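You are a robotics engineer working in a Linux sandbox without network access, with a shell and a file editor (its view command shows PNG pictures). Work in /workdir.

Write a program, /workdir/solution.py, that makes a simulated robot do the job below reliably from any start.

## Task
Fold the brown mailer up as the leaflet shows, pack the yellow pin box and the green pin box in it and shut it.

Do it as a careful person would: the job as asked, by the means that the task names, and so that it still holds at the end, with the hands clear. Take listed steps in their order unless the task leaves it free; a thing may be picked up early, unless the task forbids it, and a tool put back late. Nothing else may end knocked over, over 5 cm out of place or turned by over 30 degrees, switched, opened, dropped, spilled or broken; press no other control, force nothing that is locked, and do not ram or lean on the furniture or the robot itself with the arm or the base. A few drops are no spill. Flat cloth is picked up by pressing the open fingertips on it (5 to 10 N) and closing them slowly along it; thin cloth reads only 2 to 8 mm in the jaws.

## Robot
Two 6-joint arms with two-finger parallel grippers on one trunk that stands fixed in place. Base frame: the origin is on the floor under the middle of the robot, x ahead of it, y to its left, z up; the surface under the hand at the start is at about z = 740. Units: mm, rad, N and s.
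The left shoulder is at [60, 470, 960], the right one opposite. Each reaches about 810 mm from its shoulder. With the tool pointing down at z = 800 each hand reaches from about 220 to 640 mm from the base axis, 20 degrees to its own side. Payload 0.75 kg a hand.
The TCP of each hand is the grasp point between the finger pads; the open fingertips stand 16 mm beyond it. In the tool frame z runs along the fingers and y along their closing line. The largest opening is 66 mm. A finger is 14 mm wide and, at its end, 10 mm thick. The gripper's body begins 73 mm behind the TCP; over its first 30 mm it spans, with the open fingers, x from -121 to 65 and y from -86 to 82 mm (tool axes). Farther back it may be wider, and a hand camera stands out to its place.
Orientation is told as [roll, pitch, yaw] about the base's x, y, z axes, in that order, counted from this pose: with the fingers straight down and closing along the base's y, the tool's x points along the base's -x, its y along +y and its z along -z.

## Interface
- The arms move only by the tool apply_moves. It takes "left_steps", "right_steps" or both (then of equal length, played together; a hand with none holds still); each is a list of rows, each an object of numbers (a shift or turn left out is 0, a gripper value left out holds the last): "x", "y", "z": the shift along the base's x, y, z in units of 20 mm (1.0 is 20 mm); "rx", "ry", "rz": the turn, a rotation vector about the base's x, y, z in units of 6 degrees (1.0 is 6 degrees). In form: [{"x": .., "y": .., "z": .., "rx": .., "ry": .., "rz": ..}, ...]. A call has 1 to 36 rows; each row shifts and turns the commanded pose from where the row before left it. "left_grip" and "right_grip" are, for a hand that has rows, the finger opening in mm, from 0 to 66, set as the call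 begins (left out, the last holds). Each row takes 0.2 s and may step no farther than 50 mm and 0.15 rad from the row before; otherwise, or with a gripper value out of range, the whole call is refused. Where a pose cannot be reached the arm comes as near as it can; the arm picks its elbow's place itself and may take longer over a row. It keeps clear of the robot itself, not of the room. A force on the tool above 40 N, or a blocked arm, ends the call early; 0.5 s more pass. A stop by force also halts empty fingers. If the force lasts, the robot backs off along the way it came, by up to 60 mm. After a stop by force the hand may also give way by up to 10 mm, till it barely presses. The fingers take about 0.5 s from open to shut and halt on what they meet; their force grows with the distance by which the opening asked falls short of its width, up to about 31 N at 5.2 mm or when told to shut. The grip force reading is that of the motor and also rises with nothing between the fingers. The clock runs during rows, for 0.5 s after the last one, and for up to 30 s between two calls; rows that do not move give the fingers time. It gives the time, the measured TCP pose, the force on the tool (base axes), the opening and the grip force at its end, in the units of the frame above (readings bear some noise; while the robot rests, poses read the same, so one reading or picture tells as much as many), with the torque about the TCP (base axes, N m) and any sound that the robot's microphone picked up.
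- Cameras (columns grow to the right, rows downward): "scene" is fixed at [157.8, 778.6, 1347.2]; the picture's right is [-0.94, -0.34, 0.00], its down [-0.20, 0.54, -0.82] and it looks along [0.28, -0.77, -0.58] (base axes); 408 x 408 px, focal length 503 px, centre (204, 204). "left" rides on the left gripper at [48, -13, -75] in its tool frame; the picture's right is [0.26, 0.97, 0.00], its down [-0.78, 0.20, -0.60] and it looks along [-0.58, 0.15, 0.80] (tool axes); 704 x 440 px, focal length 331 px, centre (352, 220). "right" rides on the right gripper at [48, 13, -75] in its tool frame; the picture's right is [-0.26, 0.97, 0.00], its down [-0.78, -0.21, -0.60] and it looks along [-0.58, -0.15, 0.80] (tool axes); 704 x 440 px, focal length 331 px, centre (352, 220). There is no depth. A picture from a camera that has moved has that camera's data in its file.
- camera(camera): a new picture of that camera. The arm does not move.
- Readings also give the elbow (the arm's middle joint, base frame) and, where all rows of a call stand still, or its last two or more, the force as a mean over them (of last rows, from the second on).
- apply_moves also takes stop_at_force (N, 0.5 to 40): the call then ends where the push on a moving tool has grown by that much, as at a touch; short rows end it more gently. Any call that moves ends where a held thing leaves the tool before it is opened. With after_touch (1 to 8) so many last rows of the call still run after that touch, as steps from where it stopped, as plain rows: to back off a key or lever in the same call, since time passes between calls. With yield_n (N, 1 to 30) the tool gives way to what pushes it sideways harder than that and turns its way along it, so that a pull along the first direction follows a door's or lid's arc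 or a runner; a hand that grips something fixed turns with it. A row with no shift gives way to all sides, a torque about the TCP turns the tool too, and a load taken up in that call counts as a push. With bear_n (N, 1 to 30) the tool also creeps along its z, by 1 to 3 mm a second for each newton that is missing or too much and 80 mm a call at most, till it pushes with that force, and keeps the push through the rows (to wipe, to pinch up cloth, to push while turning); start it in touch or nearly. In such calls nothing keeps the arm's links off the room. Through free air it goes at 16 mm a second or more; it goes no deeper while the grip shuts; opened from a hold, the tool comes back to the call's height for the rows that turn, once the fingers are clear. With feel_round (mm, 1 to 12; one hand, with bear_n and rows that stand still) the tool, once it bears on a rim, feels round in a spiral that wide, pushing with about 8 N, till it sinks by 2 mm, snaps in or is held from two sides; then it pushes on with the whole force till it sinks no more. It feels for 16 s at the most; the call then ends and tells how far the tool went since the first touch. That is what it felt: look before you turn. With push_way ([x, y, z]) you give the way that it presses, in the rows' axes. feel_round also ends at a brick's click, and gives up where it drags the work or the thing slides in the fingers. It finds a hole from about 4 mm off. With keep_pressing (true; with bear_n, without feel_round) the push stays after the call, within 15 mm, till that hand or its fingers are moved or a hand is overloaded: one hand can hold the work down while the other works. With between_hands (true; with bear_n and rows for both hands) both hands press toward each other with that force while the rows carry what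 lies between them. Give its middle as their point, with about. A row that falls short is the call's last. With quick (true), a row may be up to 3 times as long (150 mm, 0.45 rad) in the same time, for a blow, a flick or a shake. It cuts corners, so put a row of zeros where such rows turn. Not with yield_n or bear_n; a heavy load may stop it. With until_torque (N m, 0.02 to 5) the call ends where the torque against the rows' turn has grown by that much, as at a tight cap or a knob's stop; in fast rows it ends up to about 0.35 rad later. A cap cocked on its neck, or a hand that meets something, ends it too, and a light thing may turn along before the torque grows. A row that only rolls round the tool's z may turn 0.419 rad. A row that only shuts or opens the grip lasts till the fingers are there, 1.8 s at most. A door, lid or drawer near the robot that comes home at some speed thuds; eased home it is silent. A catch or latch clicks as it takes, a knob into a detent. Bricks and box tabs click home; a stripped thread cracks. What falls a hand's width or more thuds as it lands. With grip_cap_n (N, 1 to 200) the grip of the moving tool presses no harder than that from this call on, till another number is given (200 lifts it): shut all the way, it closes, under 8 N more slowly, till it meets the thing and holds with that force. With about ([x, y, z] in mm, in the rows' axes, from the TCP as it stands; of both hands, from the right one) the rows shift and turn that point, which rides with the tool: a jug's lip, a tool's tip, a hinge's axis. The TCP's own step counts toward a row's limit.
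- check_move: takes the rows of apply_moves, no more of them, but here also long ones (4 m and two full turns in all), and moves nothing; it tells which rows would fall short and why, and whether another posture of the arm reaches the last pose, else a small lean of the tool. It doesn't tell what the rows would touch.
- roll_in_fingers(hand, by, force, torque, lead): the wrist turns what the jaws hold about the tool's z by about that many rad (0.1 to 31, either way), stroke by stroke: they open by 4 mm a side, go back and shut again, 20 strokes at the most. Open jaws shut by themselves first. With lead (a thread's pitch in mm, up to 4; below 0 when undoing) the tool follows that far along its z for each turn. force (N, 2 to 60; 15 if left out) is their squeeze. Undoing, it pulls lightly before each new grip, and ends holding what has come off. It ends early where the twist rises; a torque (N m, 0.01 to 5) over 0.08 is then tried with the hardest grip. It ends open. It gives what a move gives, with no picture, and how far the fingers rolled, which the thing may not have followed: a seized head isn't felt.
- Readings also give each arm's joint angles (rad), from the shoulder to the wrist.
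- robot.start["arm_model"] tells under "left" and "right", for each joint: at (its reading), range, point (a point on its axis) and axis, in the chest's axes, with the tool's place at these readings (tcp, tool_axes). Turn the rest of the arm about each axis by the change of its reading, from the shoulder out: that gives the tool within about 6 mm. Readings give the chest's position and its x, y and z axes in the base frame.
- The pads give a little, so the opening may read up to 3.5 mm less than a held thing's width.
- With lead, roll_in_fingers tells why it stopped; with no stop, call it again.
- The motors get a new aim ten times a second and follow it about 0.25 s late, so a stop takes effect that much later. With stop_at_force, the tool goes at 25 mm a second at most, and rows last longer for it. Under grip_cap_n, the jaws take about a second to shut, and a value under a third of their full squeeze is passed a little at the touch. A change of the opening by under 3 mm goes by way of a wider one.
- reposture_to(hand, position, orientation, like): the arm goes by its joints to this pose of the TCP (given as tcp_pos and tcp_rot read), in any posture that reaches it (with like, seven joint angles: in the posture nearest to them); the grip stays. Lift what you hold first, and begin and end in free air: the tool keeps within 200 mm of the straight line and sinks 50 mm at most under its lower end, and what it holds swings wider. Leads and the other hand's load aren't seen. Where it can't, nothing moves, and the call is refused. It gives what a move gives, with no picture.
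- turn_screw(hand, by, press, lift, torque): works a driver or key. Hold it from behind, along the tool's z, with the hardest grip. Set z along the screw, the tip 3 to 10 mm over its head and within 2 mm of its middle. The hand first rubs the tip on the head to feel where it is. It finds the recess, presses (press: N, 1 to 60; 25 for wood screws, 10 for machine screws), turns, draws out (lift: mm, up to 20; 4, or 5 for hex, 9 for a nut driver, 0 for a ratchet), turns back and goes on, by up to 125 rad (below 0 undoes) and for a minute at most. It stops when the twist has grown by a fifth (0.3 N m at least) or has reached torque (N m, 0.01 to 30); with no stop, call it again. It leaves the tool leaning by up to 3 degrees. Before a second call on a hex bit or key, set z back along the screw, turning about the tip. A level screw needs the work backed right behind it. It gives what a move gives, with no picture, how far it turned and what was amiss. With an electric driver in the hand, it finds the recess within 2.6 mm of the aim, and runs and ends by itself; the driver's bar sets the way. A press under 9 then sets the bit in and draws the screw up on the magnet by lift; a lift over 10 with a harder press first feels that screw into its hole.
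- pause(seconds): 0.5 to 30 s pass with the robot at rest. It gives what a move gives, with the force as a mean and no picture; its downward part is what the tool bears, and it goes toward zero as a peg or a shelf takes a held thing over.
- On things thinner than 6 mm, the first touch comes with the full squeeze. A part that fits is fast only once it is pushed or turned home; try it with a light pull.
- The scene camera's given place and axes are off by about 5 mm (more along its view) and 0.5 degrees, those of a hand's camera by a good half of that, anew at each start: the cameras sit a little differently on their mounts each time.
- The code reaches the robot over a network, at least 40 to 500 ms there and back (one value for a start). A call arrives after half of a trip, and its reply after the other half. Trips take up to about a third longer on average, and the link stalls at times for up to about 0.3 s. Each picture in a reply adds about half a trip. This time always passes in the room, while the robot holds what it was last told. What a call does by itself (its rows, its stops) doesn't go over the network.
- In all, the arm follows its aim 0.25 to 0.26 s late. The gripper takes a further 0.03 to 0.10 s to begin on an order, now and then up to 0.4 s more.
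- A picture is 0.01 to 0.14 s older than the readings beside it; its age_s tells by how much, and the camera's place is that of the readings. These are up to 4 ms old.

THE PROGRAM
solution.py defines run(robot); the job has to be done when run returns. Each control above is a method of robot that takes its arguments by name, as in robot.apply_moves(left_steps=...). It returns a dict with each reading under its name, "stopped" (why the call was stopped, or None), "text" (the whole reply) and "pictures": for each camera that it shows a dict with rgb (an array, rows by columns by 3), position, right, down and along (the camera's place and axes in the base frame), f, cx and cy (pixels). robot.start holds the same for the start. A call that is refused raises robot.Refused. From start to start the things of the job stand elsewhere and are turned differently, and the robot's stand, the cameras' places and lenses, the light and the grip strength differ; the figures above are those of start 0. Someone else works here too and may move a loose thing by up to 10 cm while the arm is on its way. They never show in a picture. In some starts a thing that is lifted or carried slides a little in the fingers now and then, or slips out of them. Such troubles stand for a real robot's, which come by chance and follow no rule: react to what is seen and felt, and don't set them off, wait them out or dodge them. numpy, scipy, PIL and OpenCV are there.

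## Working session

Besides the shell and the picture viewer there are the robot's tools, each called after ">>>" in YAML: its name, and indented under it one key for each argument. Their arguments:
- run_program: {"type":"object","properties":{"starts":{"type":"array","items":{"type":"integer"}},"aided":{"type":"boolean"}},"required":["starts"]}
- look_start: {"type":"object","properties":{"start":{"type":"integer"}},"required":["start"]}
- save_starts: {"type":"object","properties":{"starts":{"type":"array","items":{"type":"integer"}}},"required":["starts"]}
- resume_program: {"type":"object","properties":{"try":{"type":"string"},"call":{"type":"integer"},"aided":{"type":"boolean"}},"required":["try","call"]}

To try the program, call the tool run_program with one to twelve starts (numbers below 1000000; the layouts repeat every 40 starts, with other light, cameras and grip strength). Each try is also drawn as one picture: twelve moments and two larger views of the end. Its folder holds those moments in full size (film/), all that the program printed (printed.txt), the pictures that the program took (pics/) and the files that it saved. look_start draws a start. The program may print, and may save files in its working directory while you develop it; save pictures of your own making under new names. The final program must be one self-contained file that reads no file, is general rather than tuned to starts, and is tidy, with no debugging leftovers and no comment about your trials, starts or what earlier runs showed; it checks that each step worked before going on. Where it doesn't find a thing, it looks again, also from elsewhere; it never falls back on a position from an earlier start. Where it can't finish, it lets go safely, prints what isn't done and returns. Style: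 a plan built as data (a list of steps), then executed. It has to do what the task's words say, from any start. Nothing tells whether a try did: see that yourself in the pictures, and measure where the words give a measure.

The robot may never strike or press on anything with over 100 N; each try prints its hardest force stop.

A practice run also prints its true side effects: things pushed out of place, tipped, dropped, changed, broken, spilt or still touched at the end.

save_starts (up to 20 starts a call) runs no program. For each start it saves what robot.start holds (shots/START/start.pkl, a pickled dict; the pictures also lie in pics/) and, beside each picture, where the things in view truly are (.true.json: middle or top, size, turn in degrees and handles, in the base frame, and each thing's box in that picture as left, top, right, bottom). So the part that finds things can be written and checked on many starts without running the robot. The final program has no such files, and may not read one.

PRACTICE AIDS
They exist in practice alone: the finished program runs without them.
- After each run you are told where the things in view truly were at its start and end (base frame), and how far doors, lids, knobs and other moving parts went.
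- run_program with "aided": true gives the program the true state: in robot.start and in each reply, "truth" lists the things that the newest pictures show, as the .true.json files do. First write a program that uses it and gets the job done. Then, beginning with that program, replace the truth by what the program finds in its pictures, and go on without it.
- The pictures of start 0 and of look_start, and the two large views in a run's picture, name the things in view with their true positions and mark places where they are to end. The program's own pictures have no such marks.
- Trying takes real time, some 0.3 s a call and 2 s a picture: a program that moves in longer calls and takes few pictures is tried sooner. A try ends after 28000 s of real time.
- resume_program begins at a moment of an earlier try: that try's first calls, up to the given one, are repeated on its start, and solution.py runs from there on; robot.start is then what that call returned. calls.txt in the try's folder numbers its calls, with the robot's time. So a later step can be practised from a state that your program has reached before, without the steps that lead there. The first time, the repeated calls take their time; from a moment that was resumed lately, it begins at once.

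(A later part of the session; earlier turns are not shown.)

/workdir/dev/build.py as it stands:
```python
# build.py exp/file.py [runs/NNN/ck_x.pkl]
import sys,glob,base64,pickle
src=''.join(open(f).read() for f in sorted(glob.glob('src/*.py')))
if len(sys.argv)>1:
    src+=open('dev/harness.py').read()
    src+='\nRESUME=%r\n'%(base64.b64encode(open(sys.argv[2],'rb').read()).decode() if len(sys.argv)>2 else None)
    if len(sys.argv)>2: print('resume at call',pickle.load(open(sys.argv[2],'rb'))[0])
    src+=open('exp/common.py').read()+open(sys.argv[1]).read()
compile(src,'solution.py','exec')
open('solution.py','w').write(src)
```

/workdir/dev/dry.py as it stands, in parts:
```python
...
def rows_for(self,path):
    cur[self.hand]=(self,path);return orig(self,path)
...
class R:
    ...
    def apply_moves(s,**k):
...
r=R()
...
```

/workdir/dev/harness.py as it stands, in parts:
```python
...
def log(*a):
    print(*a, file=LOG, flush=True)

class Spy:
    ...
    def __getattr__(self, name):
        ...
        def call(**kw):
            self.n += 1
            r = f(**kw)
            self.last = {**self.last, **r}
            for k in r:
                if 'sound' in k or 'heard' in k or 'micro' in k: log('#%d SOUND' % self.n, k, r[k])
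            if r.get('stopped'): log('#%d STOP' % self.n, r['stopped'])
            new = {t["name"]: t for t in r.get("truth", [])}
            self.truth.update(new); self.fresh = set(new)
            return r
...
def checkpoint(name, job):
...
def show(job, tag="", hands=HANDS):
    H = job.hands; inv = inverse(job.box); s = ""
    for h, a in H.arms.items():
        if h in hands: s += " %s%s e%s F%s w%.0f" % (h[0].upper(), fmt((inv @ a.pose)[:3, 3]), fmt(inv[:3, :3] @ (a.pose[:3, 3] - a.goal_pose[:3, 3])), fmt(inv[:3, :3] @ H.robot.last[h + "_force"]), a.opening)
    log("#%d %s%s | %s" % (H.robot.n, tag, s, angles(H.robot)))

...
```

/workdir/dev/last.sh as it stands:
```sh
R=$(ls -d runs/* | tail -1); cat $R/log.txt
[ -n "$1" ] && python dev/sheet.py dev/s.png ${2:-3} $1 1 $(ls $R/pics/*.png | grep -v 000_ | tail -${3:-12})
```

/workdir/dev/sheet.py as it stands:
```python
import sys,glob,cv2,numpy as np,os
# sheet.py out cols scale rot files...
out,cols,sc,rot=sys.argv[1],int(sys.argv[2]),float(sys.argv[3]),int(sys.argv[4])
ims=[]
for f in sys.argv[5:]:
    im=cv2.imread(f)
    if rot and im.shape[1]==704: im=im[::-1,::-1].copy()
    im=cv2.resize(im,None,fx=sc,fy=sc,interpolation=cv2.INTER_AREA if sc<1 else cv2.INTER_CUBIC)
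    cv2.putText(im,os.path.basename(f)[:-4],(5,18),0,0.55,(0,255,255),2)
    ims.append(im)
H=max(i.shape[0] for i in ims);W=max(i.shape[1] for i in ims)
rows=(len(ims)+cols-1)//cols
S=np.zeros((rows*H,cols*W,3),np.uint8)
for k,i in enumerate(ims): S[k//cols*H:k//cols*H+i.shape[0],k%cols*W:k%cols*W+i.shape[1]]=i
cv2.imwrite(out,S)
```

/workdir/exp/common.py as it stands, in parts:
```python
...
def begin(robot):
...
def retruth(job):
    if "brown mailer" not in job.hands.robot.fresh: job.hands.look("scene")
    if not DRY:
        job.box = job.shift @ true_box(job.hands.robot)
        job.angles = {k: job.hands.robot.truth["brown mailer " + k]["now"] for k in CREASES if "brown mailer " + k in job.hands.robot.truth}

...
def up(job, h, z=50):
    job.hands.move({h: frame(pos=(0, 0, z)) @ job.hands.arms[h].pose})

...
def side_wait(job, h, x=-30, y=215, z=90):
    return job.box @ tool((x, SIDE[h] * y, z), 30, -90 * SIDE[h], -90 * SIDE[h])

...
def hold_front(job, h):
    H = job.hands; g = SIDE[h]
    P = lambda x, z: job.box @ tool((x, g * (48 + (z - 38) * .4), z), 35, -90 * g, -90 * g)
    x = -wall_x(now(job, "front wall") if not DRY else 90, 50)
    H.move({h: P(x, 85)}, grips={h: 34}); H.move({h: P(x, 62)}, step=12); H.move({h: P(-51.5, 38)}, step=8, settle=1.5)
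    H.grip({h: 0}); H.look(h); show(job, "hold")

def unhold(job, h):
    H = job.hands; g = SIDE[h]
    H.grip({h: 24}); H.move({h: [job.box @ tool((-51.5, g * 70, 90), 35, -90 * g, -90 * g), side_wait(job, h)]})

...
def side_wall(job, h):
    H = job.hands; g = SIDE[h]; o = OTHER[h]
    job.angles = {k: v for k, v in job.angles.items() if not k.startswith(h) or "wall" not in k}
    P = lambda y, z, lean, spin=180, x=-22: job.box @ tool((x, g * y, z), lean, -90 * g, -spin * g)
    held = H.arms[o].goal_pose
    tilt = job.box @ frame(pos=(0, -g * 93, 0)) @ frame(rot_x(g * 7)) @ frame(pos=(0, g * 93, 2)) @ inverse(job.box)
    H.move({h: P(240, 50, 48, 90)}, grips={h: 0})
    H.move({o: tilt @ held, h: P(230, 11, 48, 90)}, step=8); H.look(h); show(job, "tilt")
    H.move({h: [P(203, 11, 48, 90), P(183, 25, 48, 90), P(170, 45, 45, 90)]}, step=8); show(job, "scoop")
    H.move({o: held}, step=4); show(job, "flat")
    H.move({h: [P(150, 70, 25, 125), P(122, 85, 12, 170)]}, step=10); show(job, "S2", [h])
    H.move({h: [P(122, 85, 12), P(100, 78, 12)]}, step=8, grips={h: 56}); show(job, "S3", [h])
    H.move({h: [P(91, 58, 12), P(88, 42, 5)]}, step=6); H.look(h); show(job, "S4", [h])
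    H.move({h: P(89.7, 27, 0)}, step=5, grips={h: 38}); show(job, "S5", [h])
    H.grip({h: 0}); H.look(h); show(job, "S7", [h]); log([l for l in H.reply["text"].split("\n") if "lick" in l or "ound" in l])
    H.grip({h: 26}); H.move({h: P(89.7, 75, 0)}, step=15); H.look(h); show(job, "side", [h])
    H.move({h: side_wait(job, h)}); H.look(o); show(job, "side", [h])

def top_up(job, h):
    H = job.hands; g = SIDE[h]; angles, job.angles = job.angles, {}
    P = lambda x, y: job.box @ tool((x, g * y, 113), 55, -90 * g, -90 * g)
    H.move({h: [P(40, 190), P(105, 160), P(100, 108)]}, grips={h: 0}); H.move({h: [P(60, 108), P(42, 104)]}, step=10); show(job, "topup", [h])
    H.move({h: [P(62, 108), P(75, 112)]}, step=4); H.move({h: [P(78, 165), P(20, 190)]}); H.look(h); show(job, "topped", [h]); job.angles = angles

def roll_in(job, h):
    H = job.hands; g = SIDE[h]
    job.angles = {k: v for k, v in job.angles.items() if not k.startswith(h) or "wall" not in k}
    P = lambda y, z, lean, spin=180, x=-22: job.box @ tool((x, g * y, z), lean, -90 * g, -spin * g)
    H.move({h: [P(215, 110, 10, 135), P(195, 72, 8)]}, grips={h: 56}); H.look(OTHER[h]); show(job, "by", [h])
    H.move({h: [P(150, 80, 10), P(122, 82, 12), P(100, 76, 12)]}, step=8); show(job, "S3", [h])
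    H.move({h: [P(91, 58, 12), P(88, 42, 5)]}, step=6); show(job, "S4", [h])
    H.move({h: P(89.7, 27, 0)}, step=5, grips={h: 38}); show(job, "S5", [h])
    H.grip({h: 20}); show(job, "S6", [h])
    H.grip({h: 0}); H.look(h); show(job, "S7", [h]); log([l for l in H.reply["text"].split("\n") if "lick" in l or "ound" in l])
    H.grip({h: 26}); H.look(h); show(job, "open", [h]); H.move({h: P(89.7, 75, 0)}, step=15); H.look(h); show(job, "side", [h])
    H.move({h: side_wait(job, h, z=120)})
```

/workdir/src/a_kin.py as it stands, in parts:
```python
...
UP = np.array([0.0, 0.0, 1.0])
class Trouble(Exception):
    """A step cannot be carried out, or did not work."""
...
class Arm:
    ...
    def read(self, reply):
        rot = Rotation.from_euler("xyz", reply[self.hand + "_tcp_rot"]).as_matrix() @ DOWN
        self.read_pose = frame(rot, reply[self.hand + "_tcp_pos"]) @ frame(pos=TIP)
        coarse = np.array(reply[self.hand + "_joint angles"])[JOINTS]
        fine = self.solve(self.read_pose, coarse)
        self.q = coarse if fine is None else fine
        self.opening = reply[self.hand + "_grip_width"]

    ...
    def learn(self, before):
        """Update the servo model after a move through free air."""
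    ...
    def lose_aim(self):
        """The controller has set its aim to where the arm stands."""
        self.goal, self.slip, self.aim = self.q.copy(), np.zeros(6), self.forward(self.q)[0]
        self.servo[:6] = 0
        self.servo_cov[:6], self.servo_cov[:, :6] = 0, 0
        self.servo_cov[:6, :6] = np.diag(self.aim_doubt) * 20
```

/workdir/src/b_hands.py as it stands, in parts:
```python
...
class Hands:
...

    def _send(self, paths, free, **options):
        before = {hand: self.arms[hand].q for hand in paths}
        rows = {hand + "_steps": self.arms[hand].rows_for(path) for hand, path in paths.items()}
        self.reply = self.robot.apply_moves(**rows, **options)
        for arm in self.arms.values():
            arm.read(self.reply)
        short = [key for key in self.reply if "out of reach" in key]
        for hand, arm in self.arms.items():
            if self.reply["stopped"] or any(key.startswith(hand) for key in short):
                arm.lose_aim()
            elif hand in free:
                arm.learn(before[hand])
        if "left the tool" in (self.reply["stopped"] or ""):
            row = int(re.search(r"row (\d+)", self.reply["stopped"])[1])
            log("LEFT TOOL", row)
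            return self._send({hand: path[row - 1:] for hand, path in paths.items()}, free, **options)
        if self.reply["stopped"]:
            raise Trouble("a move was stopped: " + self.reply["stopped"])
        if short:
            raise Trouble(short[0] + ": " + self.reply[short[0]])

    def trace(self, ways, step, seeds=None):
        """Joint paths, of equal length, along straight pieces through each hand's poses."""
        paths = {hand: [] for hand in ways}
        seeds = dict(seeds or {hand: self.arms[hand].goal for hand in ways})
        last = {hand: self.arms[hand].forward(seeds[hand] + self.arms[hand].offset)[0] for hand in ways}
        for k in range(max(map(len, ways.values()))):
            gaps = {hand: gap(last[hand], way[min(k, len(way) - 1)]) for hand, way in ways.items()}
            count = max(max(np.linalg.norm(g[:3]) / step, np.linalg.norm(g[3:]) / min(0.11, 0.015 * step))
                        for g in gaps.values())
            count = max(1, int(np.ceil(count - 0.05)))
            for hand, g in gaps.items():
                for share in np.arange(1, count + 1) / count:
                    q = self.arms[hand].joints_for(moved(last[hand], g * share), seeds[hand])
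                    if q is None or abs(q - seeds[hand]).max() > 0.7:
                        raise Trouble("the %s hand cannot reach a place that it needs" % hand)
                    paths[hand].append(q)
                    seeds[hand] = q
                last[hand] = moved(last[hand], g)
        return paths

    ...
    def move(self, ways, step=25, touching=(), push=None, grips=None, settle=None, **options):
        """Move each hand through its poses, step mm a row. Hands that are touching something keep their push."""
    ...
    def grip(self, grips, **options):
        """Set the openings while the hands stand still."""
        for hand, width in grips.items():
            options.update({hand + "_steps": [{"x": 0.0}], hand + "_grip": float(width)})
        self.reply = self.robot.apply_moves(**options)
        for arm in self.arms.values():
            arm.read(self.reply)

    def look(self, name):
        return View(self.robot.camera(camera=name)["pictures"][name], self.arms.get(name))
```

```bash
cd /workdir && python - <<'E'
s=open('exp/common.py').read()
s=s.replace("[P(203, 11, 48, 90), P(183, 25, 48, 90), P(170, 45, 45, 90)]","[P(200, 12, 48, 90), P(198, 26, 48, 90), P(183, 46, 45, 90)]").replace("[P(150, 70, 25, 125), P(122, 85, 12, 170)]","[P(155, 70, 25, 125), P(122, 85, 12, 170)]")
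s=s.replace('''    H.grip({h: 0}); H.look(h); show(job, "S7", [h])''','''    H.grip({h: 20}); show(job, "S6", [h])
    H.grip({h: 0}); H.look(h); show(job, "S7", [h])''',1)
s=s.replace("[P(60, 108), P(42, 104)]","[P(70, 108), P(50, 106)]")
open('exp/common.py','w').write(s)
E
cat > exp/e14.py <<'E'
def main(robot):
    job, H = begin(robot)
    retruth(job); show(job); up(job, "right", 20)
    top_up(job, "right"); side_wall(job, "right"); checkpoint("side", job)
E
python dev/build.py exp/e14.py runs/046_start38/ck_ears.pkl && python dev/dry.py 38
```

```text
resume at call 194
dry ok, time 36
```

>>> resume_program:
  try: "runs/046_start38"
  call: 194
  aided: true

```text
start 38: the program ran to its end; ended at 421 s after 24 calls; force stops 0; side effects: pin mailer front is still touched; picture: runs/049_start38/film.png
truly, at the start (base frame, mm): brown mailer middle [343.0, 13.0, 741.0], turned -92.0 degrees; yellow pin box middle [388.0, 283.0, 748.0], turned -130.0 degrees; brown mailer inside top [347.0, 12.0, 743.0], turned -92.0 degrees; green pin box middle [416.0, -288.0, 748.0], turned 139.0 degrees; brown mailer left outer wall middle [347.0, 133.0, 741.0], turned to -0.0 degrees (shut 90.0, open 0.0); brown mailer left wall top middle [348.0, 164.0, 741.0], turned to -0.0 degrees (shut 90.0, open 0.0); brown mailer left front ear middle [269.0, 127.0, 741.0], turned to -0.0 degrees (shut 90.0, open 0.0); brown mailer left inner wall middle [349.0, 194.0, 741.0], turned to -0.0 degrees (shut 90.0, open 0.0); brown mailer left back ear middle [424.0, 123.0, 741.0], turned to 0.0 degrees (shut 90.0, open 0.0); brown mailer front wall middle [265.0, 15.0, 741.0], turned to 0.0 degrees (shut 90.0, open 0.0); brown mailer back wall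 middle [423.0, 10.0, 741.0], turned to -0.0 degrees (shut 90.0, open 0.0); brown mailer left lid wing middle [503.0, 110.0, 741.0], turned to 0.0 degrees (shut 90.0, open 0.0); brown mailer right wall top middle [339.0, -139.0, 741.0], turned to -0.0 degrees (shut 90.0, open 0.0); brown mailer right outer wall middle [340.0, -108.0, 741.0], turned to -0.0 degrees (shut 90.0, open 0.0); brown mailer right inner wall middle [338.0, -169.0, 741.0], turned to -0.0 degrees (shut 90.0, open 0.0); brown mailer right back ear middle [418.0, -102.0, 741.0], turned to 0.0 degrees (shut 90.0, open 0.0)
truly, at the end (base frame, mm): brown mailer middle [443.0, -1.0, 743.0], turned -85.0 degrees; yellow pin box middle [388.0, 283.0, 748.0], turned -130.0 degrees; brown mailer inside top [447.0, -1.0, 745.0], turned -85.0 degrees; brown mailer left front ear middle [406.0, 86.0, 768.0], turned to 89.7 degrees (shut 90.0, open 0.0); brown mailer front wall middle [392.0, -5.0, 770.0], turned to 90.2 degrees (shut 90.0, open 0.0); brown mailer left back ear middle [467.0, 87.0, 770.0], turned to 103.0 degrees (shut 90.0, open 0.0); brown mailer left outer wall middle [432.0, 120.0, 742.0], turned to 1.1 degrees (shut 90.0, open 0.0); brown mailer right wall top middle [455.0, -127.0, 791.0], turned to 54.2 degrees (shut 90.0, open 0.0); brown mailer back wall middle [497.0, 5.0, 771.0], turned to 85.0 degrees (shut 90.0, open 0.0); brown mailer left wall top middle [429.0, 150.0, 742.0], turned to 0.6 degrees (shut 90.0, open 0.0); brown mailer right inner wall middle [453.0, -106.0, 812.0], turned to 33.7 degrees (shut 90.0, open 0.0); brown mailer left lid wing middle [493.0, 108.0, 846.0], turned to -0.4 degrees (shut 90.0, open 0.0); brown mailer lid middle [502.0, 6.0, 848.0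], turned to 1.0 degrees (shut 90.0, open 0.0); brown mailer right outer wall middle [453.0, -111.0, 766.0], turned to 50.7 degrees (shut 90.0, open 0.0); brown mailer right lid wing middle [511.0, -95.0, 850.0], turned to 3.6 degrees (shut 90.0, open 0.0); brown mailer left inner wall middle [426.0, 180.0, 742.0], turned to 0.4 degrees (shut 90.0, open 0.0)
truly, parts that move: brown mailer left outer wall turns from 90 (shut) to 0 (open) degrees: -0 at the start, -0 to 6 on the way, 1.1 at the end; brown mailer left wall top turns from 90 (shut) to 0 (open) degrees: -0 at the start, -0 to 0.6 on the way, 0.6 at the end; brown mailer left front ear turns from 90 (shut) to 0 (open) degrees: -0 at the start, -0 to 89.7 on the way, 89.7 at the end; brown mailer left inner wall turns from 90 (shut) to 0 (open) degrees: -0 at the start, -0 to 0.4 on the way, 0.4 at the end; brown mailer left back ear turns from 90 (shut) to 0 (open) degrees: 0 at the start, 0 to 103.1 on the way, 103 at the end; brown mailer front wall turns from 90 (shut) to 0 (open) degrees: 0 at the start, 0 to 90.9 on the way, 90.2 at the end; brown mailer back wall turns from 90 (shut) to 0 (open) degrees: -0 at the start, -0 to 92.7 on the way, 85 at the end; brown mailer left lid wing turns from 90 (shut) to 0 (open) degrees: 0 at the start, -0.4 to 0 on the way, -0.4 at the end
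```

```bash
cd /workdir && sh dev/last.sh 0.6 3 6 | sed 's/?*lfe=[0-9]* //; s/?*lbe=[0-9]* //'
```

```text
#194  L(-53,45,40) e(2,-2,2) F(2,-2,-2) w2 R(-30,-216,89) e(1,0,-1) F(-2,0,-9) w44 | F=89 B=80 rfe=90 ?rbe=100 ?rw=2 M=(446,0,743)/-85/1
#197 topup R(54,-107,114) e(4,-1,1) F(22,6,-6) w0 | F=88 B=93 L=2 rfe=90 rbe=100 rw=6 M=(446,-1,743)/-85/1
#200 topped R(19,-187,112) e(-1,3,-1) F(18,3,-7) w0 | F=88 B=87 L=2 ?rfe=90 rbe=100 rw=4 M=(446,-1,743)/-85/2
#203 tilt L(-55,51,48) e(0,-1,2) F(10,-11,-8) w2 R(-23,-232,9) e(-1,-2,-2) F(-12,-4,9) w0 | F=88 B=86 L=1 rfe=90 ?rbe=100 lo=6 ?rw=4 M=(443,2,755)/-84/7
#204 scoop L(-54,53,48) e(0,0,2) F(8,-7,-7) w2 R(-21,-184,46) e(1,-1,-0) F(-1,-3,-8) w0 | F=88 B=86 L=1 rfe=90 ?rbe=100 lo=6 ro=11 ri=5 ?rw=4 M=(444,4,755)/-84/7
#205 flat L(-54,48,38) e(1,1,0) F(-9,9,6) w2 R(-21,-183,46) e(1,0,-0) F(1,-1,-10) w0 | F=90 B=86 L=1 rfe=90 ?rbe=100 ro=26 ri=6 rw=4 M=(444,3,742)/-84/0
#206 S2 R(-21,-124,85) e(1,-2,0) F(-15,-13,1) w0 | F=91 B=86 L=1 rfe=90 ?rbe=100 ro=72 ri=5 rw=4 M=(443,2,742)/-85/1
#207 S3 R(-20,-106,78) e(2,-6,0) F(-16,-15,1) w55 | F=90 B=86 L=1 rfe=90 ?rbe=100 ro=90 ri=13 rw=4 M=(443,1,741)/-85/0
#209 S4 R(-21,-87,48) e(1,1,6) F(-15,-16,5) w56 | F=90 B=86 L=1 rfe=91 ?rbe=100 ro=90 rt=91 ri=13 rw=4 M=(444,1,741)/-85/0
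#210 S5 R(-23,-85,30) e(-1,5,3) F(-16,-14,5) w38 | F=90 B=86 L=1 rfe=90 ?rbe=100 ro=89 rt=98 ri=45 rw=4 M=(443,0,741)/-85/0
#211 STOP stopped in row 1 (right hand): the held thing left the tool; the commanded pose is now the measured one
#211 S6 R(-23,-85,29) e(-1,5,2) F(4,5,2) w22 | F=90 B=86 L=1 rfe=90 ?rbe=100 ro=89 rt=98 ri=58 rw=4 M=(443,0,742)/-85/0
#213 S7 R(-22,-85,29) e(0,5,2) F(-3,-3,-0) w18 | F=90 B=86 L=1 rfe=90 ?rbe=100 ro=90 rt=91 ri=69 rw=4 M=(443,0,742)/-85/0
[]
#216 side R(-20,-85,86) e(2,5,11) F(-2,-1,-8) w26 | F=90 B=85 rfe=89 ?rbe=100 lo=1 ro=51 rt=54 ri=34 rw=4 M=(443,-1,743)/-85/1
#218 side R(-30,-212,96) e(0,3,6) F(17,5,-5) w26 | F=90 B=85 ?rfe=89 ?rbe=100 lo=1 ro=51 rt=54 ri=34 rw=4 M=(443,-1,743)/-85/1
== checkpoint side call 218 time 420.3
```

```bash
cd /workdir && python - <<'E'
s=open('src/b_hands.py').read()
a,b=s.index('    def _send'),s.index('    def trace')
s=s[:a]+'''    def _call(self, **arguments):
        """Send rows and take in the reply. Returns why the call was stopped, if it was."""
        self.reply = self.robot.apply_moves(**arguments)
        short = [key for key in self.reply if "out of reach" in key]
        stopped = self.reply["stopped"] or (short[0] if short else "")
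        for hand, arm in self.arms.items():
            arm.read(self.reply)
            if stopped and ("left the tool" not in stopped or hand + "_steps" in arguments):
                arm.lose_aim()
        return stopped

    def _send(self, paths, free, **options):
        before = {hand: self.arms[hand].q for hand in paths}
        stopped = self._call(**{hand + "_steps": self.arms[hand].rows_for(path) for hand, path in paths.items()},
                             **options)
        if "left the tool" in stopped:      # card sliding between the fingers counts as that
            row = int(re.search(r"row (\\d+)", stopped)[1])
            self._send({hand: path[row - 1:] for hand, path in paths.items()}, free, **options)
        elif stopped:
            raise Trouble("a move was stopped: " + stopped)
        else:
            for hand in set(free) & set(paths):
                self.arms[hand].learn(before[hand])

'''+s[b:]
s=s.replace('''        self.reply = self.robot.apply_moves(**options)
        for arm in self.arms.values():
            arm.read(self.reply)
''','''        if "left the tool" in self._call(**options):
            self._call(**options)
''')
open('src/b_hands.py','w').write(s)
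s=open('exp/common.py').read()
a=s.index('    H.move({h: P(89.7, 27, 0)}, step=5, grips={h: 38})')
b=s.index('    H.grip({h: 26}); H.move({h: P(89.7, 75')
s=s[:a]+'''    H.move({h: [P(83, 28, 0), P(82, 14, -6)]}, step=5, grips={h: 36}); show(job, "S5", [h])
    H.move({h: P(87, 14, -6)}, grips={h: 0}, touching=[h]); H.grip({h: 0}); show(job, "S6", [h])
    for lean in (3, -6, 0):
        H.move({h: P(89.7, 14, lean)}, step=3, touching=[h]); show(job, "rock", [h]); log([l for l in H.reply["text"].split("\\n") if "lick" in l or "ound" in l])
    H.look(h)
'''+s[b:]
open('exp/common.py','w').write(s)
E
python dev/build.py exp/e14.py runs/046_start38/ck_ears.pkl && python dev/dry.py 38
```

```text
resume at call 194
dry ok, time 41
```

>>> resume_program:
  try: "runs/046_start38"
  call: 194
  aided: true

```text
start 38: the program ran to its end; ended at 426 s after 27 calls; force stops 0; side effects: pin mailer front is still touched; picture: runs/050_start38/film.png
truly, at the start (base frame, mm): brown mailer middle [343.0, 13.0, 741.0], turned -92.0 degrees; yellow pin box middle [388.0, 283.0, 748.0], turned -130.0 degrees; brown mailer inside top [347.0, 12.0, 743.0], turned -92.0 degrees; green pin box middle [416.0, -288.0, 748.0], turned 139.0 degrees; brown mailer left outer wall middle [347.0, 133.0, 741.0], turned to -0.0 degrees (shut 90.0, open 0.0); brown mailer left wall top middle [348.0, 164.0, 741.0], turned to -0.0 degrees (shut 90.0, open 0.0); brown mailer left front ear middle [269.0, 127.0, 741.0], turned to -0.0 degrees (shut 90.0, open 0.0); brown mailer left inner wall middle [349.0, 194.0, 741.0], turned to -0.0 degrees (shut 90.0, open 0.0); brown mailer left back ear middle [424.0, 123.0, 741.0], turned to 0.0 degrees (shut 90.0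, open 0.0); brown mailer front wall middle [265.0, 15.0, 741.0], turned to 0.0 degrees (shut 90.0, open 0.0); brown mailer back wall middle [423.0, 10.0, 741.0], turned to -0.0 degrees (shut 90.0, open 0.0); brown mailer left lid wing middle [503.0, 110.0, 741.0], turned to 0.0 degrees (shut 90.0, open 0.0); brown mailer right wall top middle [339.0, -139.0, 741.0], turned to -0.0 degrees (shut 90.0, open 0.0); brown mailer right outer wall middle [340.0, -108.0, 741.0], turned to -0.0 degrees (shut 90.0, open 0.0); brown mailer right inner wall middle [338.0, -169.0, 741.0], turned to -0.0 degrees (shut 90.0, open 0.0); brown mailer right back ear middle [418.0, -102.0, 741.0], turned to 0.0 degrees (shut 90.0, open 0.0)
truly, at the end (base frame, mm): brown mailer middle [444.0, 0.0, 741.0], turned -84.0 degrees; yellow pin box middle [388.0, 283.0, 748.0], turned -130.0 degrees; brown mailer inside top [448.0, 1.0, 743.0], turned -84.0 degrees; brown mailer left front ear middle [406.0, 87.0, 768.0], turned to 89.7 degrees (shut 90.0, open 0.0); brown mailer front wall middle [393.0, -5.0, 769.0], turned to 90.2 degrees (shut 90.0, open 0.0); brown mailer left back ear middle [467.0, 88.0, 769.0], turned to 103.0 degrees (shut 90.0, open 0.0); brown mailer left outer wall middle [432.0, 121.0, 742.0], turned to 0.9 degrees (shut 90.0, open 0.0); brown mailer back wall middle [497.0, 6.0, 769.0], turned to 86.6 degrees (shut 90.0, open 0.0); brown mailer left wall top middle [429.0, 152.0, 742.0], turned to 0.6 degrees (shut 90.0, open 0.0); brown mailer left lid wing middle [491.0, 108.0, 847.0], turned to -0.4 degrees (shut 90.0, open 0.0); brown mailer lid middle [501.0, 6.0, 846.0], turned to 1.2 degrees (shut 90.0, open 0.0); brown mailer right wall top middle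 [453.0, -89.0, 798.0], turned to 69.7 degrees (shut 90.0, open 0.0); brown mailer left inner wall middle [426.0, 181.0, 743.0], turned to 0.4 degrees (shut 90.0, open 0.0); brown mailer right lid wing middle [510.0, -95.0, 847.0], turned to 3.6 degrees (shut 90.0, open 0.0); brown mailer right inner wall middle [453.0, -85.0, 772.0], turned to 108.2 degrees (shut 90.0, open 0.0); brown mailer right outer wall middle [454.0, -92.0, 769.0], turned to 89.8 degrees (shut 90.0, open 0.0)
truly, parts that move: brown mailer left outer wall turns from 90 (shut) to 0 (open) degrees: -0 at the start, -0 to 6.1 on the way, 0.9 at the end; brown mailer left wall top turns from 90 (shut) to 0 (open) degrees: -0 at the start, -0 to 0.6 on the way, 0.6 at the end; brown mailer left front ear turns from 90 (shut) to 0 (open) degrees: -0 at the start, -0 to 89.7 on the way, 89.7 at the end; brown mailer left inner wall turns from 90 (shut) to 0 (open) degrees: -0 at the start, -0 to 0.4 on the way, 0.4 at the end; brown mailer left back ear turns from 90 (shut) to 0 (open) degrees: 0 at the start, 0 to 103.1 on the way, 103 at the end; brown mailer front wall turns from 90 (shut) to 0 (open) degrees: 0 at the start, 0 to 91.2 on the way, 90.2 at the end; brown mailer back wall turns from 90 (shut) to 0 (open) degrees: -0 at the start, -0 to 92.7 on the way, 86.6 at the end; brown mailer left lid wing turns from 90 (shut) to 0 (open) degrees: 0 at the start, -0.4 to 0 on the way, -0.4 at the end
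```

```bash
cd /workdir && sh dev/last.sh 0.6 3 6 | sed 's/?*lfe=[0-9]* //; s/?*lbe=[0-9]* //' | tail -n +7
```

```text
#206 S2 R(-21,-125,85) e(1,-3,-0) F(-15,-13,1) w0 | F=91 B=86 L=1 rfe=90 ?rbe=100 ro=72 ri=6 rw=4 M=(443,1,742)/-85/1
#207 S3 R(-20,-106,77) e(2,-6,-1) F(-16,-16,1) w55 | F=90 B=86 L=1 rfe=95 ?rbe=100 ro=91 ri=13 rw=4 M=(444,1,742)/-84/0
#209 S4 R(-21,-88,47) e(1,0,5) F(-16,-14,6) w56 | F=90 B=86 L=1 rfe=95 ?rbe=100 ro=91 rt=91 ri=14 rw=4 M=(444,1,741)/-84/0
#210 S5 R(-21,-80,17) e(1,2,3) F(-17,-18,6) w36 | F=90 B=86 L=1 rfe=90 ?rbe=100 ro=90 rt=98 ri=53 rw=4 M=(444,1,741)/-84/0
#212 S6 R(-18,-90,17) e(4,-3,3) F(18,14,-3) w12 | F=90 B=87 L=1 rfe=90 ?rbe=100 ro=90 rt=69 ri=111 rw=4 M=(446,2,742)/-84/0
#213 rock R(-20,-89,18) e(2,1,4) F(17,17,-5) w10 | F=90 B=87 L=1 rfe=90 ?rbe=100 ro=90 rt=67 ri=112 rw=4 M=(444,1,742)/-84/0
[]
#214 rock R(-20,-91,17) e(2,-1,3) F(-15,-20,6) w12 | F=90 B=87 L=1 rfe=90 ?rbe=100 ro=90 rt=79 ri=102 rw=4 M=(444,1,742)/-84/0
[]
#215 rock R(-20,-90,17) e(2,0,3) F(19,17,-4) w9 | F=90 B=87 L=1 rfe=90 ?rbe=100 ro=90 rt=71 ri=109 rw=4 M=(444,1,742)/-84/0
[]
#219 side R(-22,-88,77) e(0,2,2) F(-1,-3,-8) w26 | F=90 B=87 L=1 rfe=90 ?rbe=100 ro=90 rt=70 ri=109 rw=4 M=(444,1,741)/-84/0
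#221 side R(-31,-215,87) e(-1,0,-3) F(16,5,-6) w26 | F=90 B=87 L=1 rfe=90 ?rbe=100 ?ro=90 rt=70 ?ri=109 rw=4 M=(444,0,741)/-84/0
== checkpoint side call 221 time 425.6
```

```bash
cd /workdir && R=runs/050_start38; ls $R/pics/*.png | tail -4; python dev/sheet.py dev/s.png 2 0.9 1 $(ls $R/pics/*.png | tail -3) 
```

```text
runs/050_start38/pics/259_right.png
runs/050_start38/pics/266_right.png
runs/050_start38/pics/269_right.png
runs/050_start38/pics/272_left.png
```

View /workdir/dev/s.png

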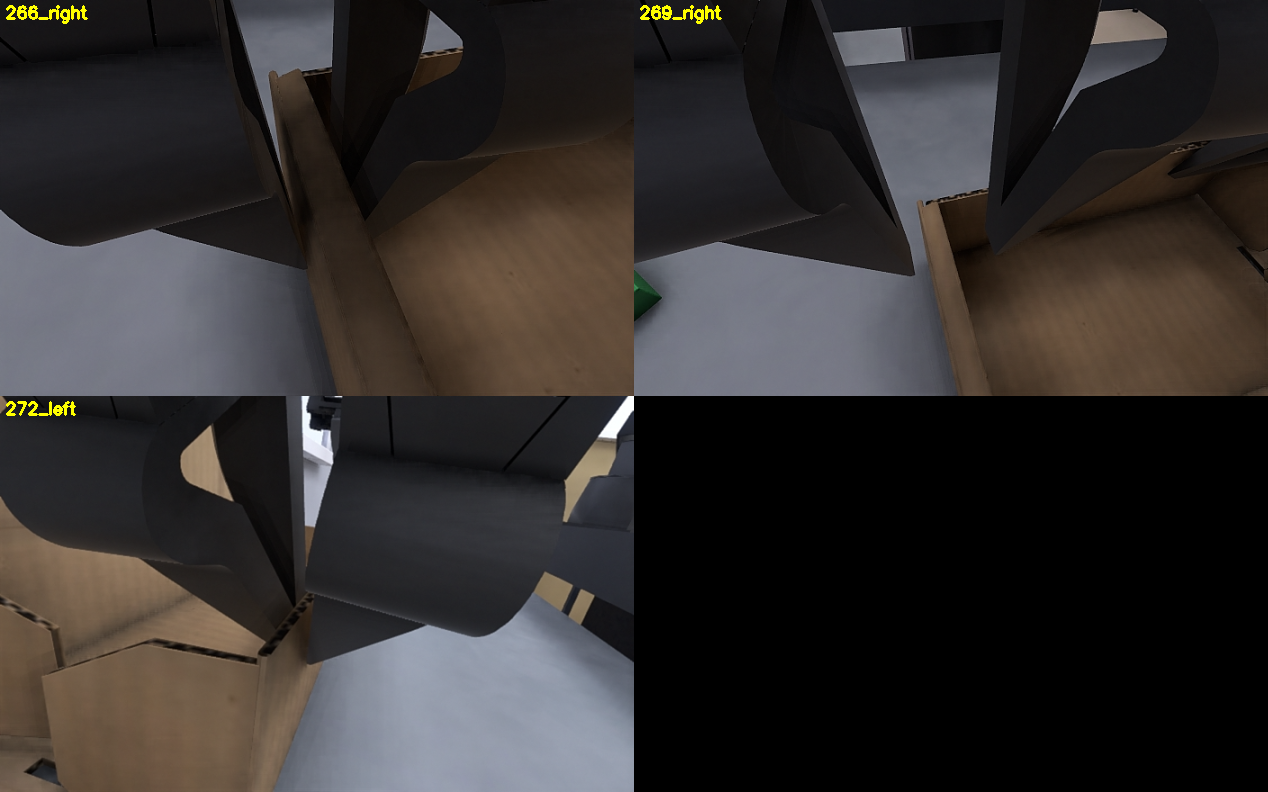

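```bash
cd /workdir && python - <<'E'
s=open('dev/harness.py').read()
s=s.replace("""                if 'sound' in k or 'heard' in k or 'micro' in k: log('#%d SOUND' % self.n, k, r[k])""","""                if k not in self.start and k not in ('pictures', 'stopped', 'text', 'truth') and 'joints allow' not in k and 'stops so far' not in k and 'mean' not in k: log('#%d KEY' % self.n, k, str(r[k])[:90])""")
open('dev/harness.py','w').write(s)
s=open('exp/common.py').read()
a=s.index('    for lean in (3, -6, 0):')
b=s.index('    H.move({h: side_wait(job, h)}); H.look(o); show(job, "side", [h])')
s=s[:a]+'''    H.move({h: P(89.7, 14, 0)}, step=3, touching=[h]); show(job, "up", [h])
    H.grip({h: 26}); H.move({h: P(88, 72, 0)}, step=15); show(job, "side", [h])
    H.move({h: P(86, 66, 0)}, grips={h: 0}, step=4); H.move({h: P(86, 58, 0)}, step=3, push={h: -14 * UP}); H.look(h); show(job, "seat", [h]); log(H.reply["text"][-250:])
    H.move({h: P(88, 75, 0)}, step=10)
'''+s[b:]
open('exp/common.py','w').write(s)
E
cat > exp/e14.py <<'E'
def main(robot):
    job, H = begin(robot)
    retruth(job); show(job); up(job, "right", 20)
    top_up(job, "right"); side_wall(job, "right"); unhold(job, "left"); show(job); retruth(job); checkpoint("side", job)
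    H.move({"right": side_wait(job, "right", y=150, z=120)})
    hold_front(job, "right"); retruth(job)
    side_wall(job, "left"); unhold(job, "right"); H.look("scene"); show(job); retruth(job); checkpoint("sides", job)
E
python dev/build.py exp/e14.py runs/046_start38/ck_ears.pkl && python dev/dry.py 38
```

```text
resume at call 194
dry ok, time 84
```

>>> resume_program:
  try: "runs/046_start38"
  call: 194
  aided: true

```text
start 38: the program ran to its end; ended at 476 s after 60 calls; force stops 0; side effects: none; picture: runs/051_start38/film.png
truly, at the start (base frame, mm): brown mailer middle [343.0, 13.0, 741.0], turned -92.0 degrees; yellow pin box middle [388.0, 283.0, 748.0], turned -130.0 degrees; brown mailer inside top [347.0, 12.0, 743.0], turned -92.0 degrees; green pin box middle [416.0, -288.0, 748.0], turned 139.0 degrees; brown mailer left outer wall middle [347.0, 133.0, 741.0], turned to -0.0 degrees (shut 90.0, open 0.0); brown mailer left wall top middle [348.0, 164.0, 741.0], turned to -0.0 degrees (shut 90.0, open 0.0); brown mailer left front ear middle [269.0, 127.0, 741.0], turned to -0.0 degrees (shut 90.0, open 0.0); brown mailer left inner wall middle [349.0, 194.0, 741.0], turned to -0.0 degrees (shut 90.0, open 0.0); brown mailer left back ear middle [424.0, 123.0, 741.0], turned to 0.0 degrees (shut 90.0, open 0.0); brown mailer front wall middle [265.0, 15.0, 741.0], turned to 0.0 degrees (shut 90.0, open 0.0); brown mailer back wall middle [423.0, 10.0, 741.0], turned to -0.0 degrees (shut 90.0, open 0.0); brown mailer left lid wing middle [503.0, 110.0, 741.0], turned to 0.0 degrees (shut 90.0, open 0.0); brown mailer right wall top middle [339.0, -139.0, 741.0], turned to -0.0 degrees (shut 90.0, open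 0.0); brown mailer right outer wall middle [340.0, -108.0, 741.0], turned to -0.0 degrees (shut 90.0, open 0.0); brown mailer right inner wall middle [338.0, -169.0, 741.0], turned to -0.0 degrees (shut 90.0, open 0.0); brown mailer right back ear middle [418.0, -102.0, 741.0], turned to 0.0 degrees (shut 90.0, open 0.0)
truly, at the end (base frame, mm): brown mailer middle [447.0, 3.0, 741.0], turned -84.0 degrees; yellow pin box middle [388.0, 283.0, 748.0], turned -130.0 degrees; brown mailer inside top [451.0, 3.0, 743.0], turned -84.0 degrees; brown mailer left wall top middle [433.0, 131.0, 787.0], turned to 47.1 degrees (shut 90.0, open 0.0); brown mailer right wall top middle [460.0, -126.0, 786.0], turned to 52.6 degrees (shut 90.0, open 0.0); brown mailer left inner wall middle [436.0, 105.0, 799.0], turned to 63.2 degrees (shut 90.0, open 0.0); brown mailer right inner wall middle [457.0, -100.0, 797.0], turned to 61.7 degrees (shut 90.0, open 0.0); brown mailer left outer wall middle [435.0, 113.0, 762.0], turned to 49.3 degrees (shut 90.0, open 0.0); brown mailer right outer wall middle [458.0, -108.0, 762.0], turned to 48.4 degrees (shut 90.0, open 0.0); brown mailer left front ear middle [403.0, 89.0, 771.0], turned to 89.2 degrees (shut 90.0, open 0.0); brown mailer left lid wing middle [497.0, 110.0, 847.0], turned to -0.4 degrees (shut 90.0, open 0.0); brown mailer right front ear middle [422.0, -91.0, 771.0], turned to 87.7 degrees (shut 90.0, open 0.0); brown mailer right lid wing middle [517.0, -92.0, 847.0], turned to 3.5 degrees (shut 90.0, open 0.0); brown mailer left back ear middle [469.0, 97.0, 770.0], turned to 86.6 degrees (shut 90.0, open 0.0); brown mailer right back ear middle [488.0, -83.0, 770.0], turned to 90.4 degrees (shut 90.0, open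 0.0); brown mailer front wall middle [391.0, -3.0, 768.0], turned to 79.7 degrees (shut 90.0, open 0.0)
truly, parts that move: brown mailer left outer wall turns from 90 (shut) to 0 (open) degrees: -0 at the start, -0 to 90.6 on the way, 49.3 at the end; brown mailer left wall top turns from 90 (shut) to 0 (open) degrees: -0 at the start, -0 to 87.9 on the way, 47.1 at the end; brown mailer left front ear turns from 90 (shut) to 0 (open) degrees: -0 at the start, -0 to 91.5 on the way, 89.2 at the end; brown mailer left inner wall turns from 90 (shut) to 0 (open) degrees: -0 at the start, -0 to 112.7 on the way, 63.2 at the end; brown mailer left back ear turns from 90 (shut) to 0 (open) degrees: 0 at the start, 0 to 103.1 on the way, 86.6 at the end; brown mailer front wall turns from 90 (shut) to 0 (open) degrees: 0 at the start, 0 to 91.1 on the way, 79.7 at the end; brown mailer back wall turns from 90 (shut) to 0 (open) degrees: -0 at the start, -0 to 92.7 on the way, 84.2 at the end; brown mailer left lid wing turns from 90 (shut) to 0 (open) degrees: 0 at the start, -0.4 to 0 on the way, -0.4 at the end
```

```bash
cd /workdir && sh dev/last.sh | sed 's/?*[lr][fb]e=[0-9]* //g' | tail -n +9
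```

```text
#206 S2 R(-20,-124,86) e(2,-2,1) F(-14,-13,1) w0 | F=91 B=86 L=1 ro=72 ri=5 rw=4 M=(444,1,742)/-84/1
#207 S3 R(-21,-106,77) e(1,-6,-1) F(-16,-15,1) w56 | F=90 B=86 L=1 ro=91 ri=13 rw=4 M=(444,2,742)/-84/0
#209 KEY taken 
#209 S4 R(-21,-86,47) e(1,2,5) F(-15,-14,6) w56 | F=90 B=86 L=1 ro=90 rt=91 ri=15 rw=4 M=(445,2,741)/-84/0
#210 S5 R(-22,-80,17) e(0,2,3) F(-16,-18,4) w36 | F=90 B=86 L=1 ro=90 rt=98 ri=52 rw=4 M=(444,1,741)/-84/0
#212 S6 R(-19,-90,18) e(3,-3,4) F(9,7,-4) w12 | F=90 B=87 L=1 ro=90 rt=69 ri=111 rw=4 M=(445,2,742)/-84/0
#213 up R(-20,-89,17) e(2,0,3) F(18,18,-6) w9 | F=90 B=87 L=1 ro=90 rt=68 ri=112 rw=4 M=(445,1,741)/-84/0
#215 side R(-22,-86,73) e(0,2,1) F(-1,-2,-10) w26 | F=90 B=86 L=1 ro=52 rt=53 ri=62 rw=4 M=(444,0,742)/-84/0
#218 KEY taken 
#218 seat R(-24,-85,57) e(-2,1,-1) F(11,11,16) w0 | F=90 B=86 L=1 ro=52 rt=47 ri=74 rw=4 M=(444,0,742)/-84/0
2.416]
right_elbow: [232.8, -282.0, 1128.8]
right joints allow a turn about the tool's z of: [5.411, -0.524]
chest position: [0.1, 0.0, 959.8]
chest axes: [[1.0, 0.0, 0.0003], [0.0, 1.0, 0.0], [-0.0003, 0.0, 1.0]]
stops so far: 1, the hardest at 40 N
#221 KEY taken 
#221 side R(-31,-217,89) e(-1,-2,-1) F(16,5,-6) w0 | F=90 B=86 L=1 ro=51 rt=48 ri=62 ?rw=4 M=(444,0,741)/-84/0
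#223  L(-33,214,89) e(-3,-1,-1) F(12,-7,-7) w24 R(-31,-217,90) e(-1,-2,-0) F(12,5,-5) w0 | F=80 ?B=86 L=1 ro=51 rt=48 ri=62 rw=4 M=(444,0,741)/-84/0
== checkpoint side call 223 time 429.4
#230 KEY taken 
#230 hold L(-31,215,90) e(-4,0,0) F(7,-5,-6) w24 R(-52,-48,39) e(0,0,1) F(-13,-9,4) w2 | F=90 B=84 ro=51 rt=54 ri=63 rw=4 M=(445,-1,742)/-84/0
#233 KEY taken 
#233 tilt L(-19,230,12) e(3,0,1) F(-6,2,6) w0 R(-53,-51,45) e(0,1,-1) F(13,10,-9) w2 | F=90 B=83 ro=51 ?rt=54 ri=63 rw=4 M=(444,0,754)/-84/7
#234 scoop L(-20,185,46) e(2,2,0) F(-1,3,-8) w0 R(-52,-52,45) e(0,0,0) F(11,7,-9) w2 | F=90 B=83 lo=10 lt=7 li=6 ro=51 ?rt=54 ri=63 rw=4 M=(445,-1,754)/-85/7
#235 flat L(-20,183,47) e(2,0,1) F(-2,1,-8) w0 R(-51,-46,39) e(1,1,1) F(-13,-10,6) w2 | F=90 B=83 lo=26 lt=8 li=6 ro=51 ?rt=54 ri=63 rw=4 M=(446,1,743)/-84/1
#236 S2 L(-22,124,83) e(0,2,-2) F(-11,13,1) w0 | F=90 B=83 lo=75 lt=5 li=4 ro=51 ?rt=54 ri=63 rw=4 M=(445,2,742)/-84/0
#237 S3 L(-20,105,76) e(2,5,-2) F(-11,16,1) w56 | F=90 B=83 lo=91 lt=38 li=13 ro=51 ?rt=54 ri=63 rw=4 M=(446,1,742)/-84/0
#239 KEY taken 
#239 S4 L(-20,86,47) e(2,-2,5) F(-11,15,5) w56 | F=90 B=83 lo=90 lt=82 li=28 ro=51 ?rt=54 ri=63 rw=4 M=(446,1,741)/-84/0
#240 S5 L(-23,82,13) e(-1,0,-1) F(-13,20,5) w38 | F=90 B=84 lo=90 lt=88 li=65 ro=51 ?rt=54 ri=63 rw=4 M=(447,2,742)/-84/0
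#242 S6 L(-18,92,14) e(4,5,-0) F(16,-14,-6) w13 | F=90 B=84 lo=90 lt=69 li=111 ro=51 ?rt=54 ri=63 rw=4 M=(450,-1,742)/-85/0
#243 up L(-21,92,14) e(1,2,0) F(13,-15,-7) w9 | F=90 B=84 lo=90 lt=67 li=113 ro=51 ?rt=54 ri=63 rw=4 M=(448,1,742)/-84/0
#245 side L(-23,88,73) e(-1,0,1) F(-2,2,-8) w26 | F=90 B=84 lo=52 lt=48 li=63 ro=51 ?rt=54 ri=63 rw=4 M=(447,3,743)/-84/1
#248 KEY taken 
#248 seat L(-24,84,61) e(-2,-2,3) F(1,-4,14) w0 | F=89 B=84 lo=52 lt=47 li=73 ro=51 ?rt=54 ri=63 rw=4 M=(447,2,742)/-84/0

right_elbow: [235.4, -312.4, 1155.5]
left joints allow a turn about the tool's z of: [0.698, -5.236]
chest position: [0.2, 0.0, 959.8]
chest axes: [[1.0, 0.0, 0.0002], [0.0, 1.0, 0.0001], [-0.0002, -0.0001, 1.0]]
stops so far: 1, the hardest at 40 N
#251 KEY taken 
#251 side L(-30,216,91) e(0,1,1) F(13,-6,-6) w0 | F=90 B=84 lo=49 lt=47 li=63 ro=51 ?rt=54 ri=63 rw=4 M=(447,3,741)/-84/0
#254 KEY taken 
#254  L(-30,217,91) e(0,2,1) F(10,-5,-6) w0 R(-30,-215,91) e(0,0,1) F(15,5,-6) w24 | F=80 B=84 lo=49 lt=47 li=63 ro=48 ?rt=54 ri=62 rw=4 M=(447,3,741)/-84/0
== checkpoint sides call 254 time 475.4
```

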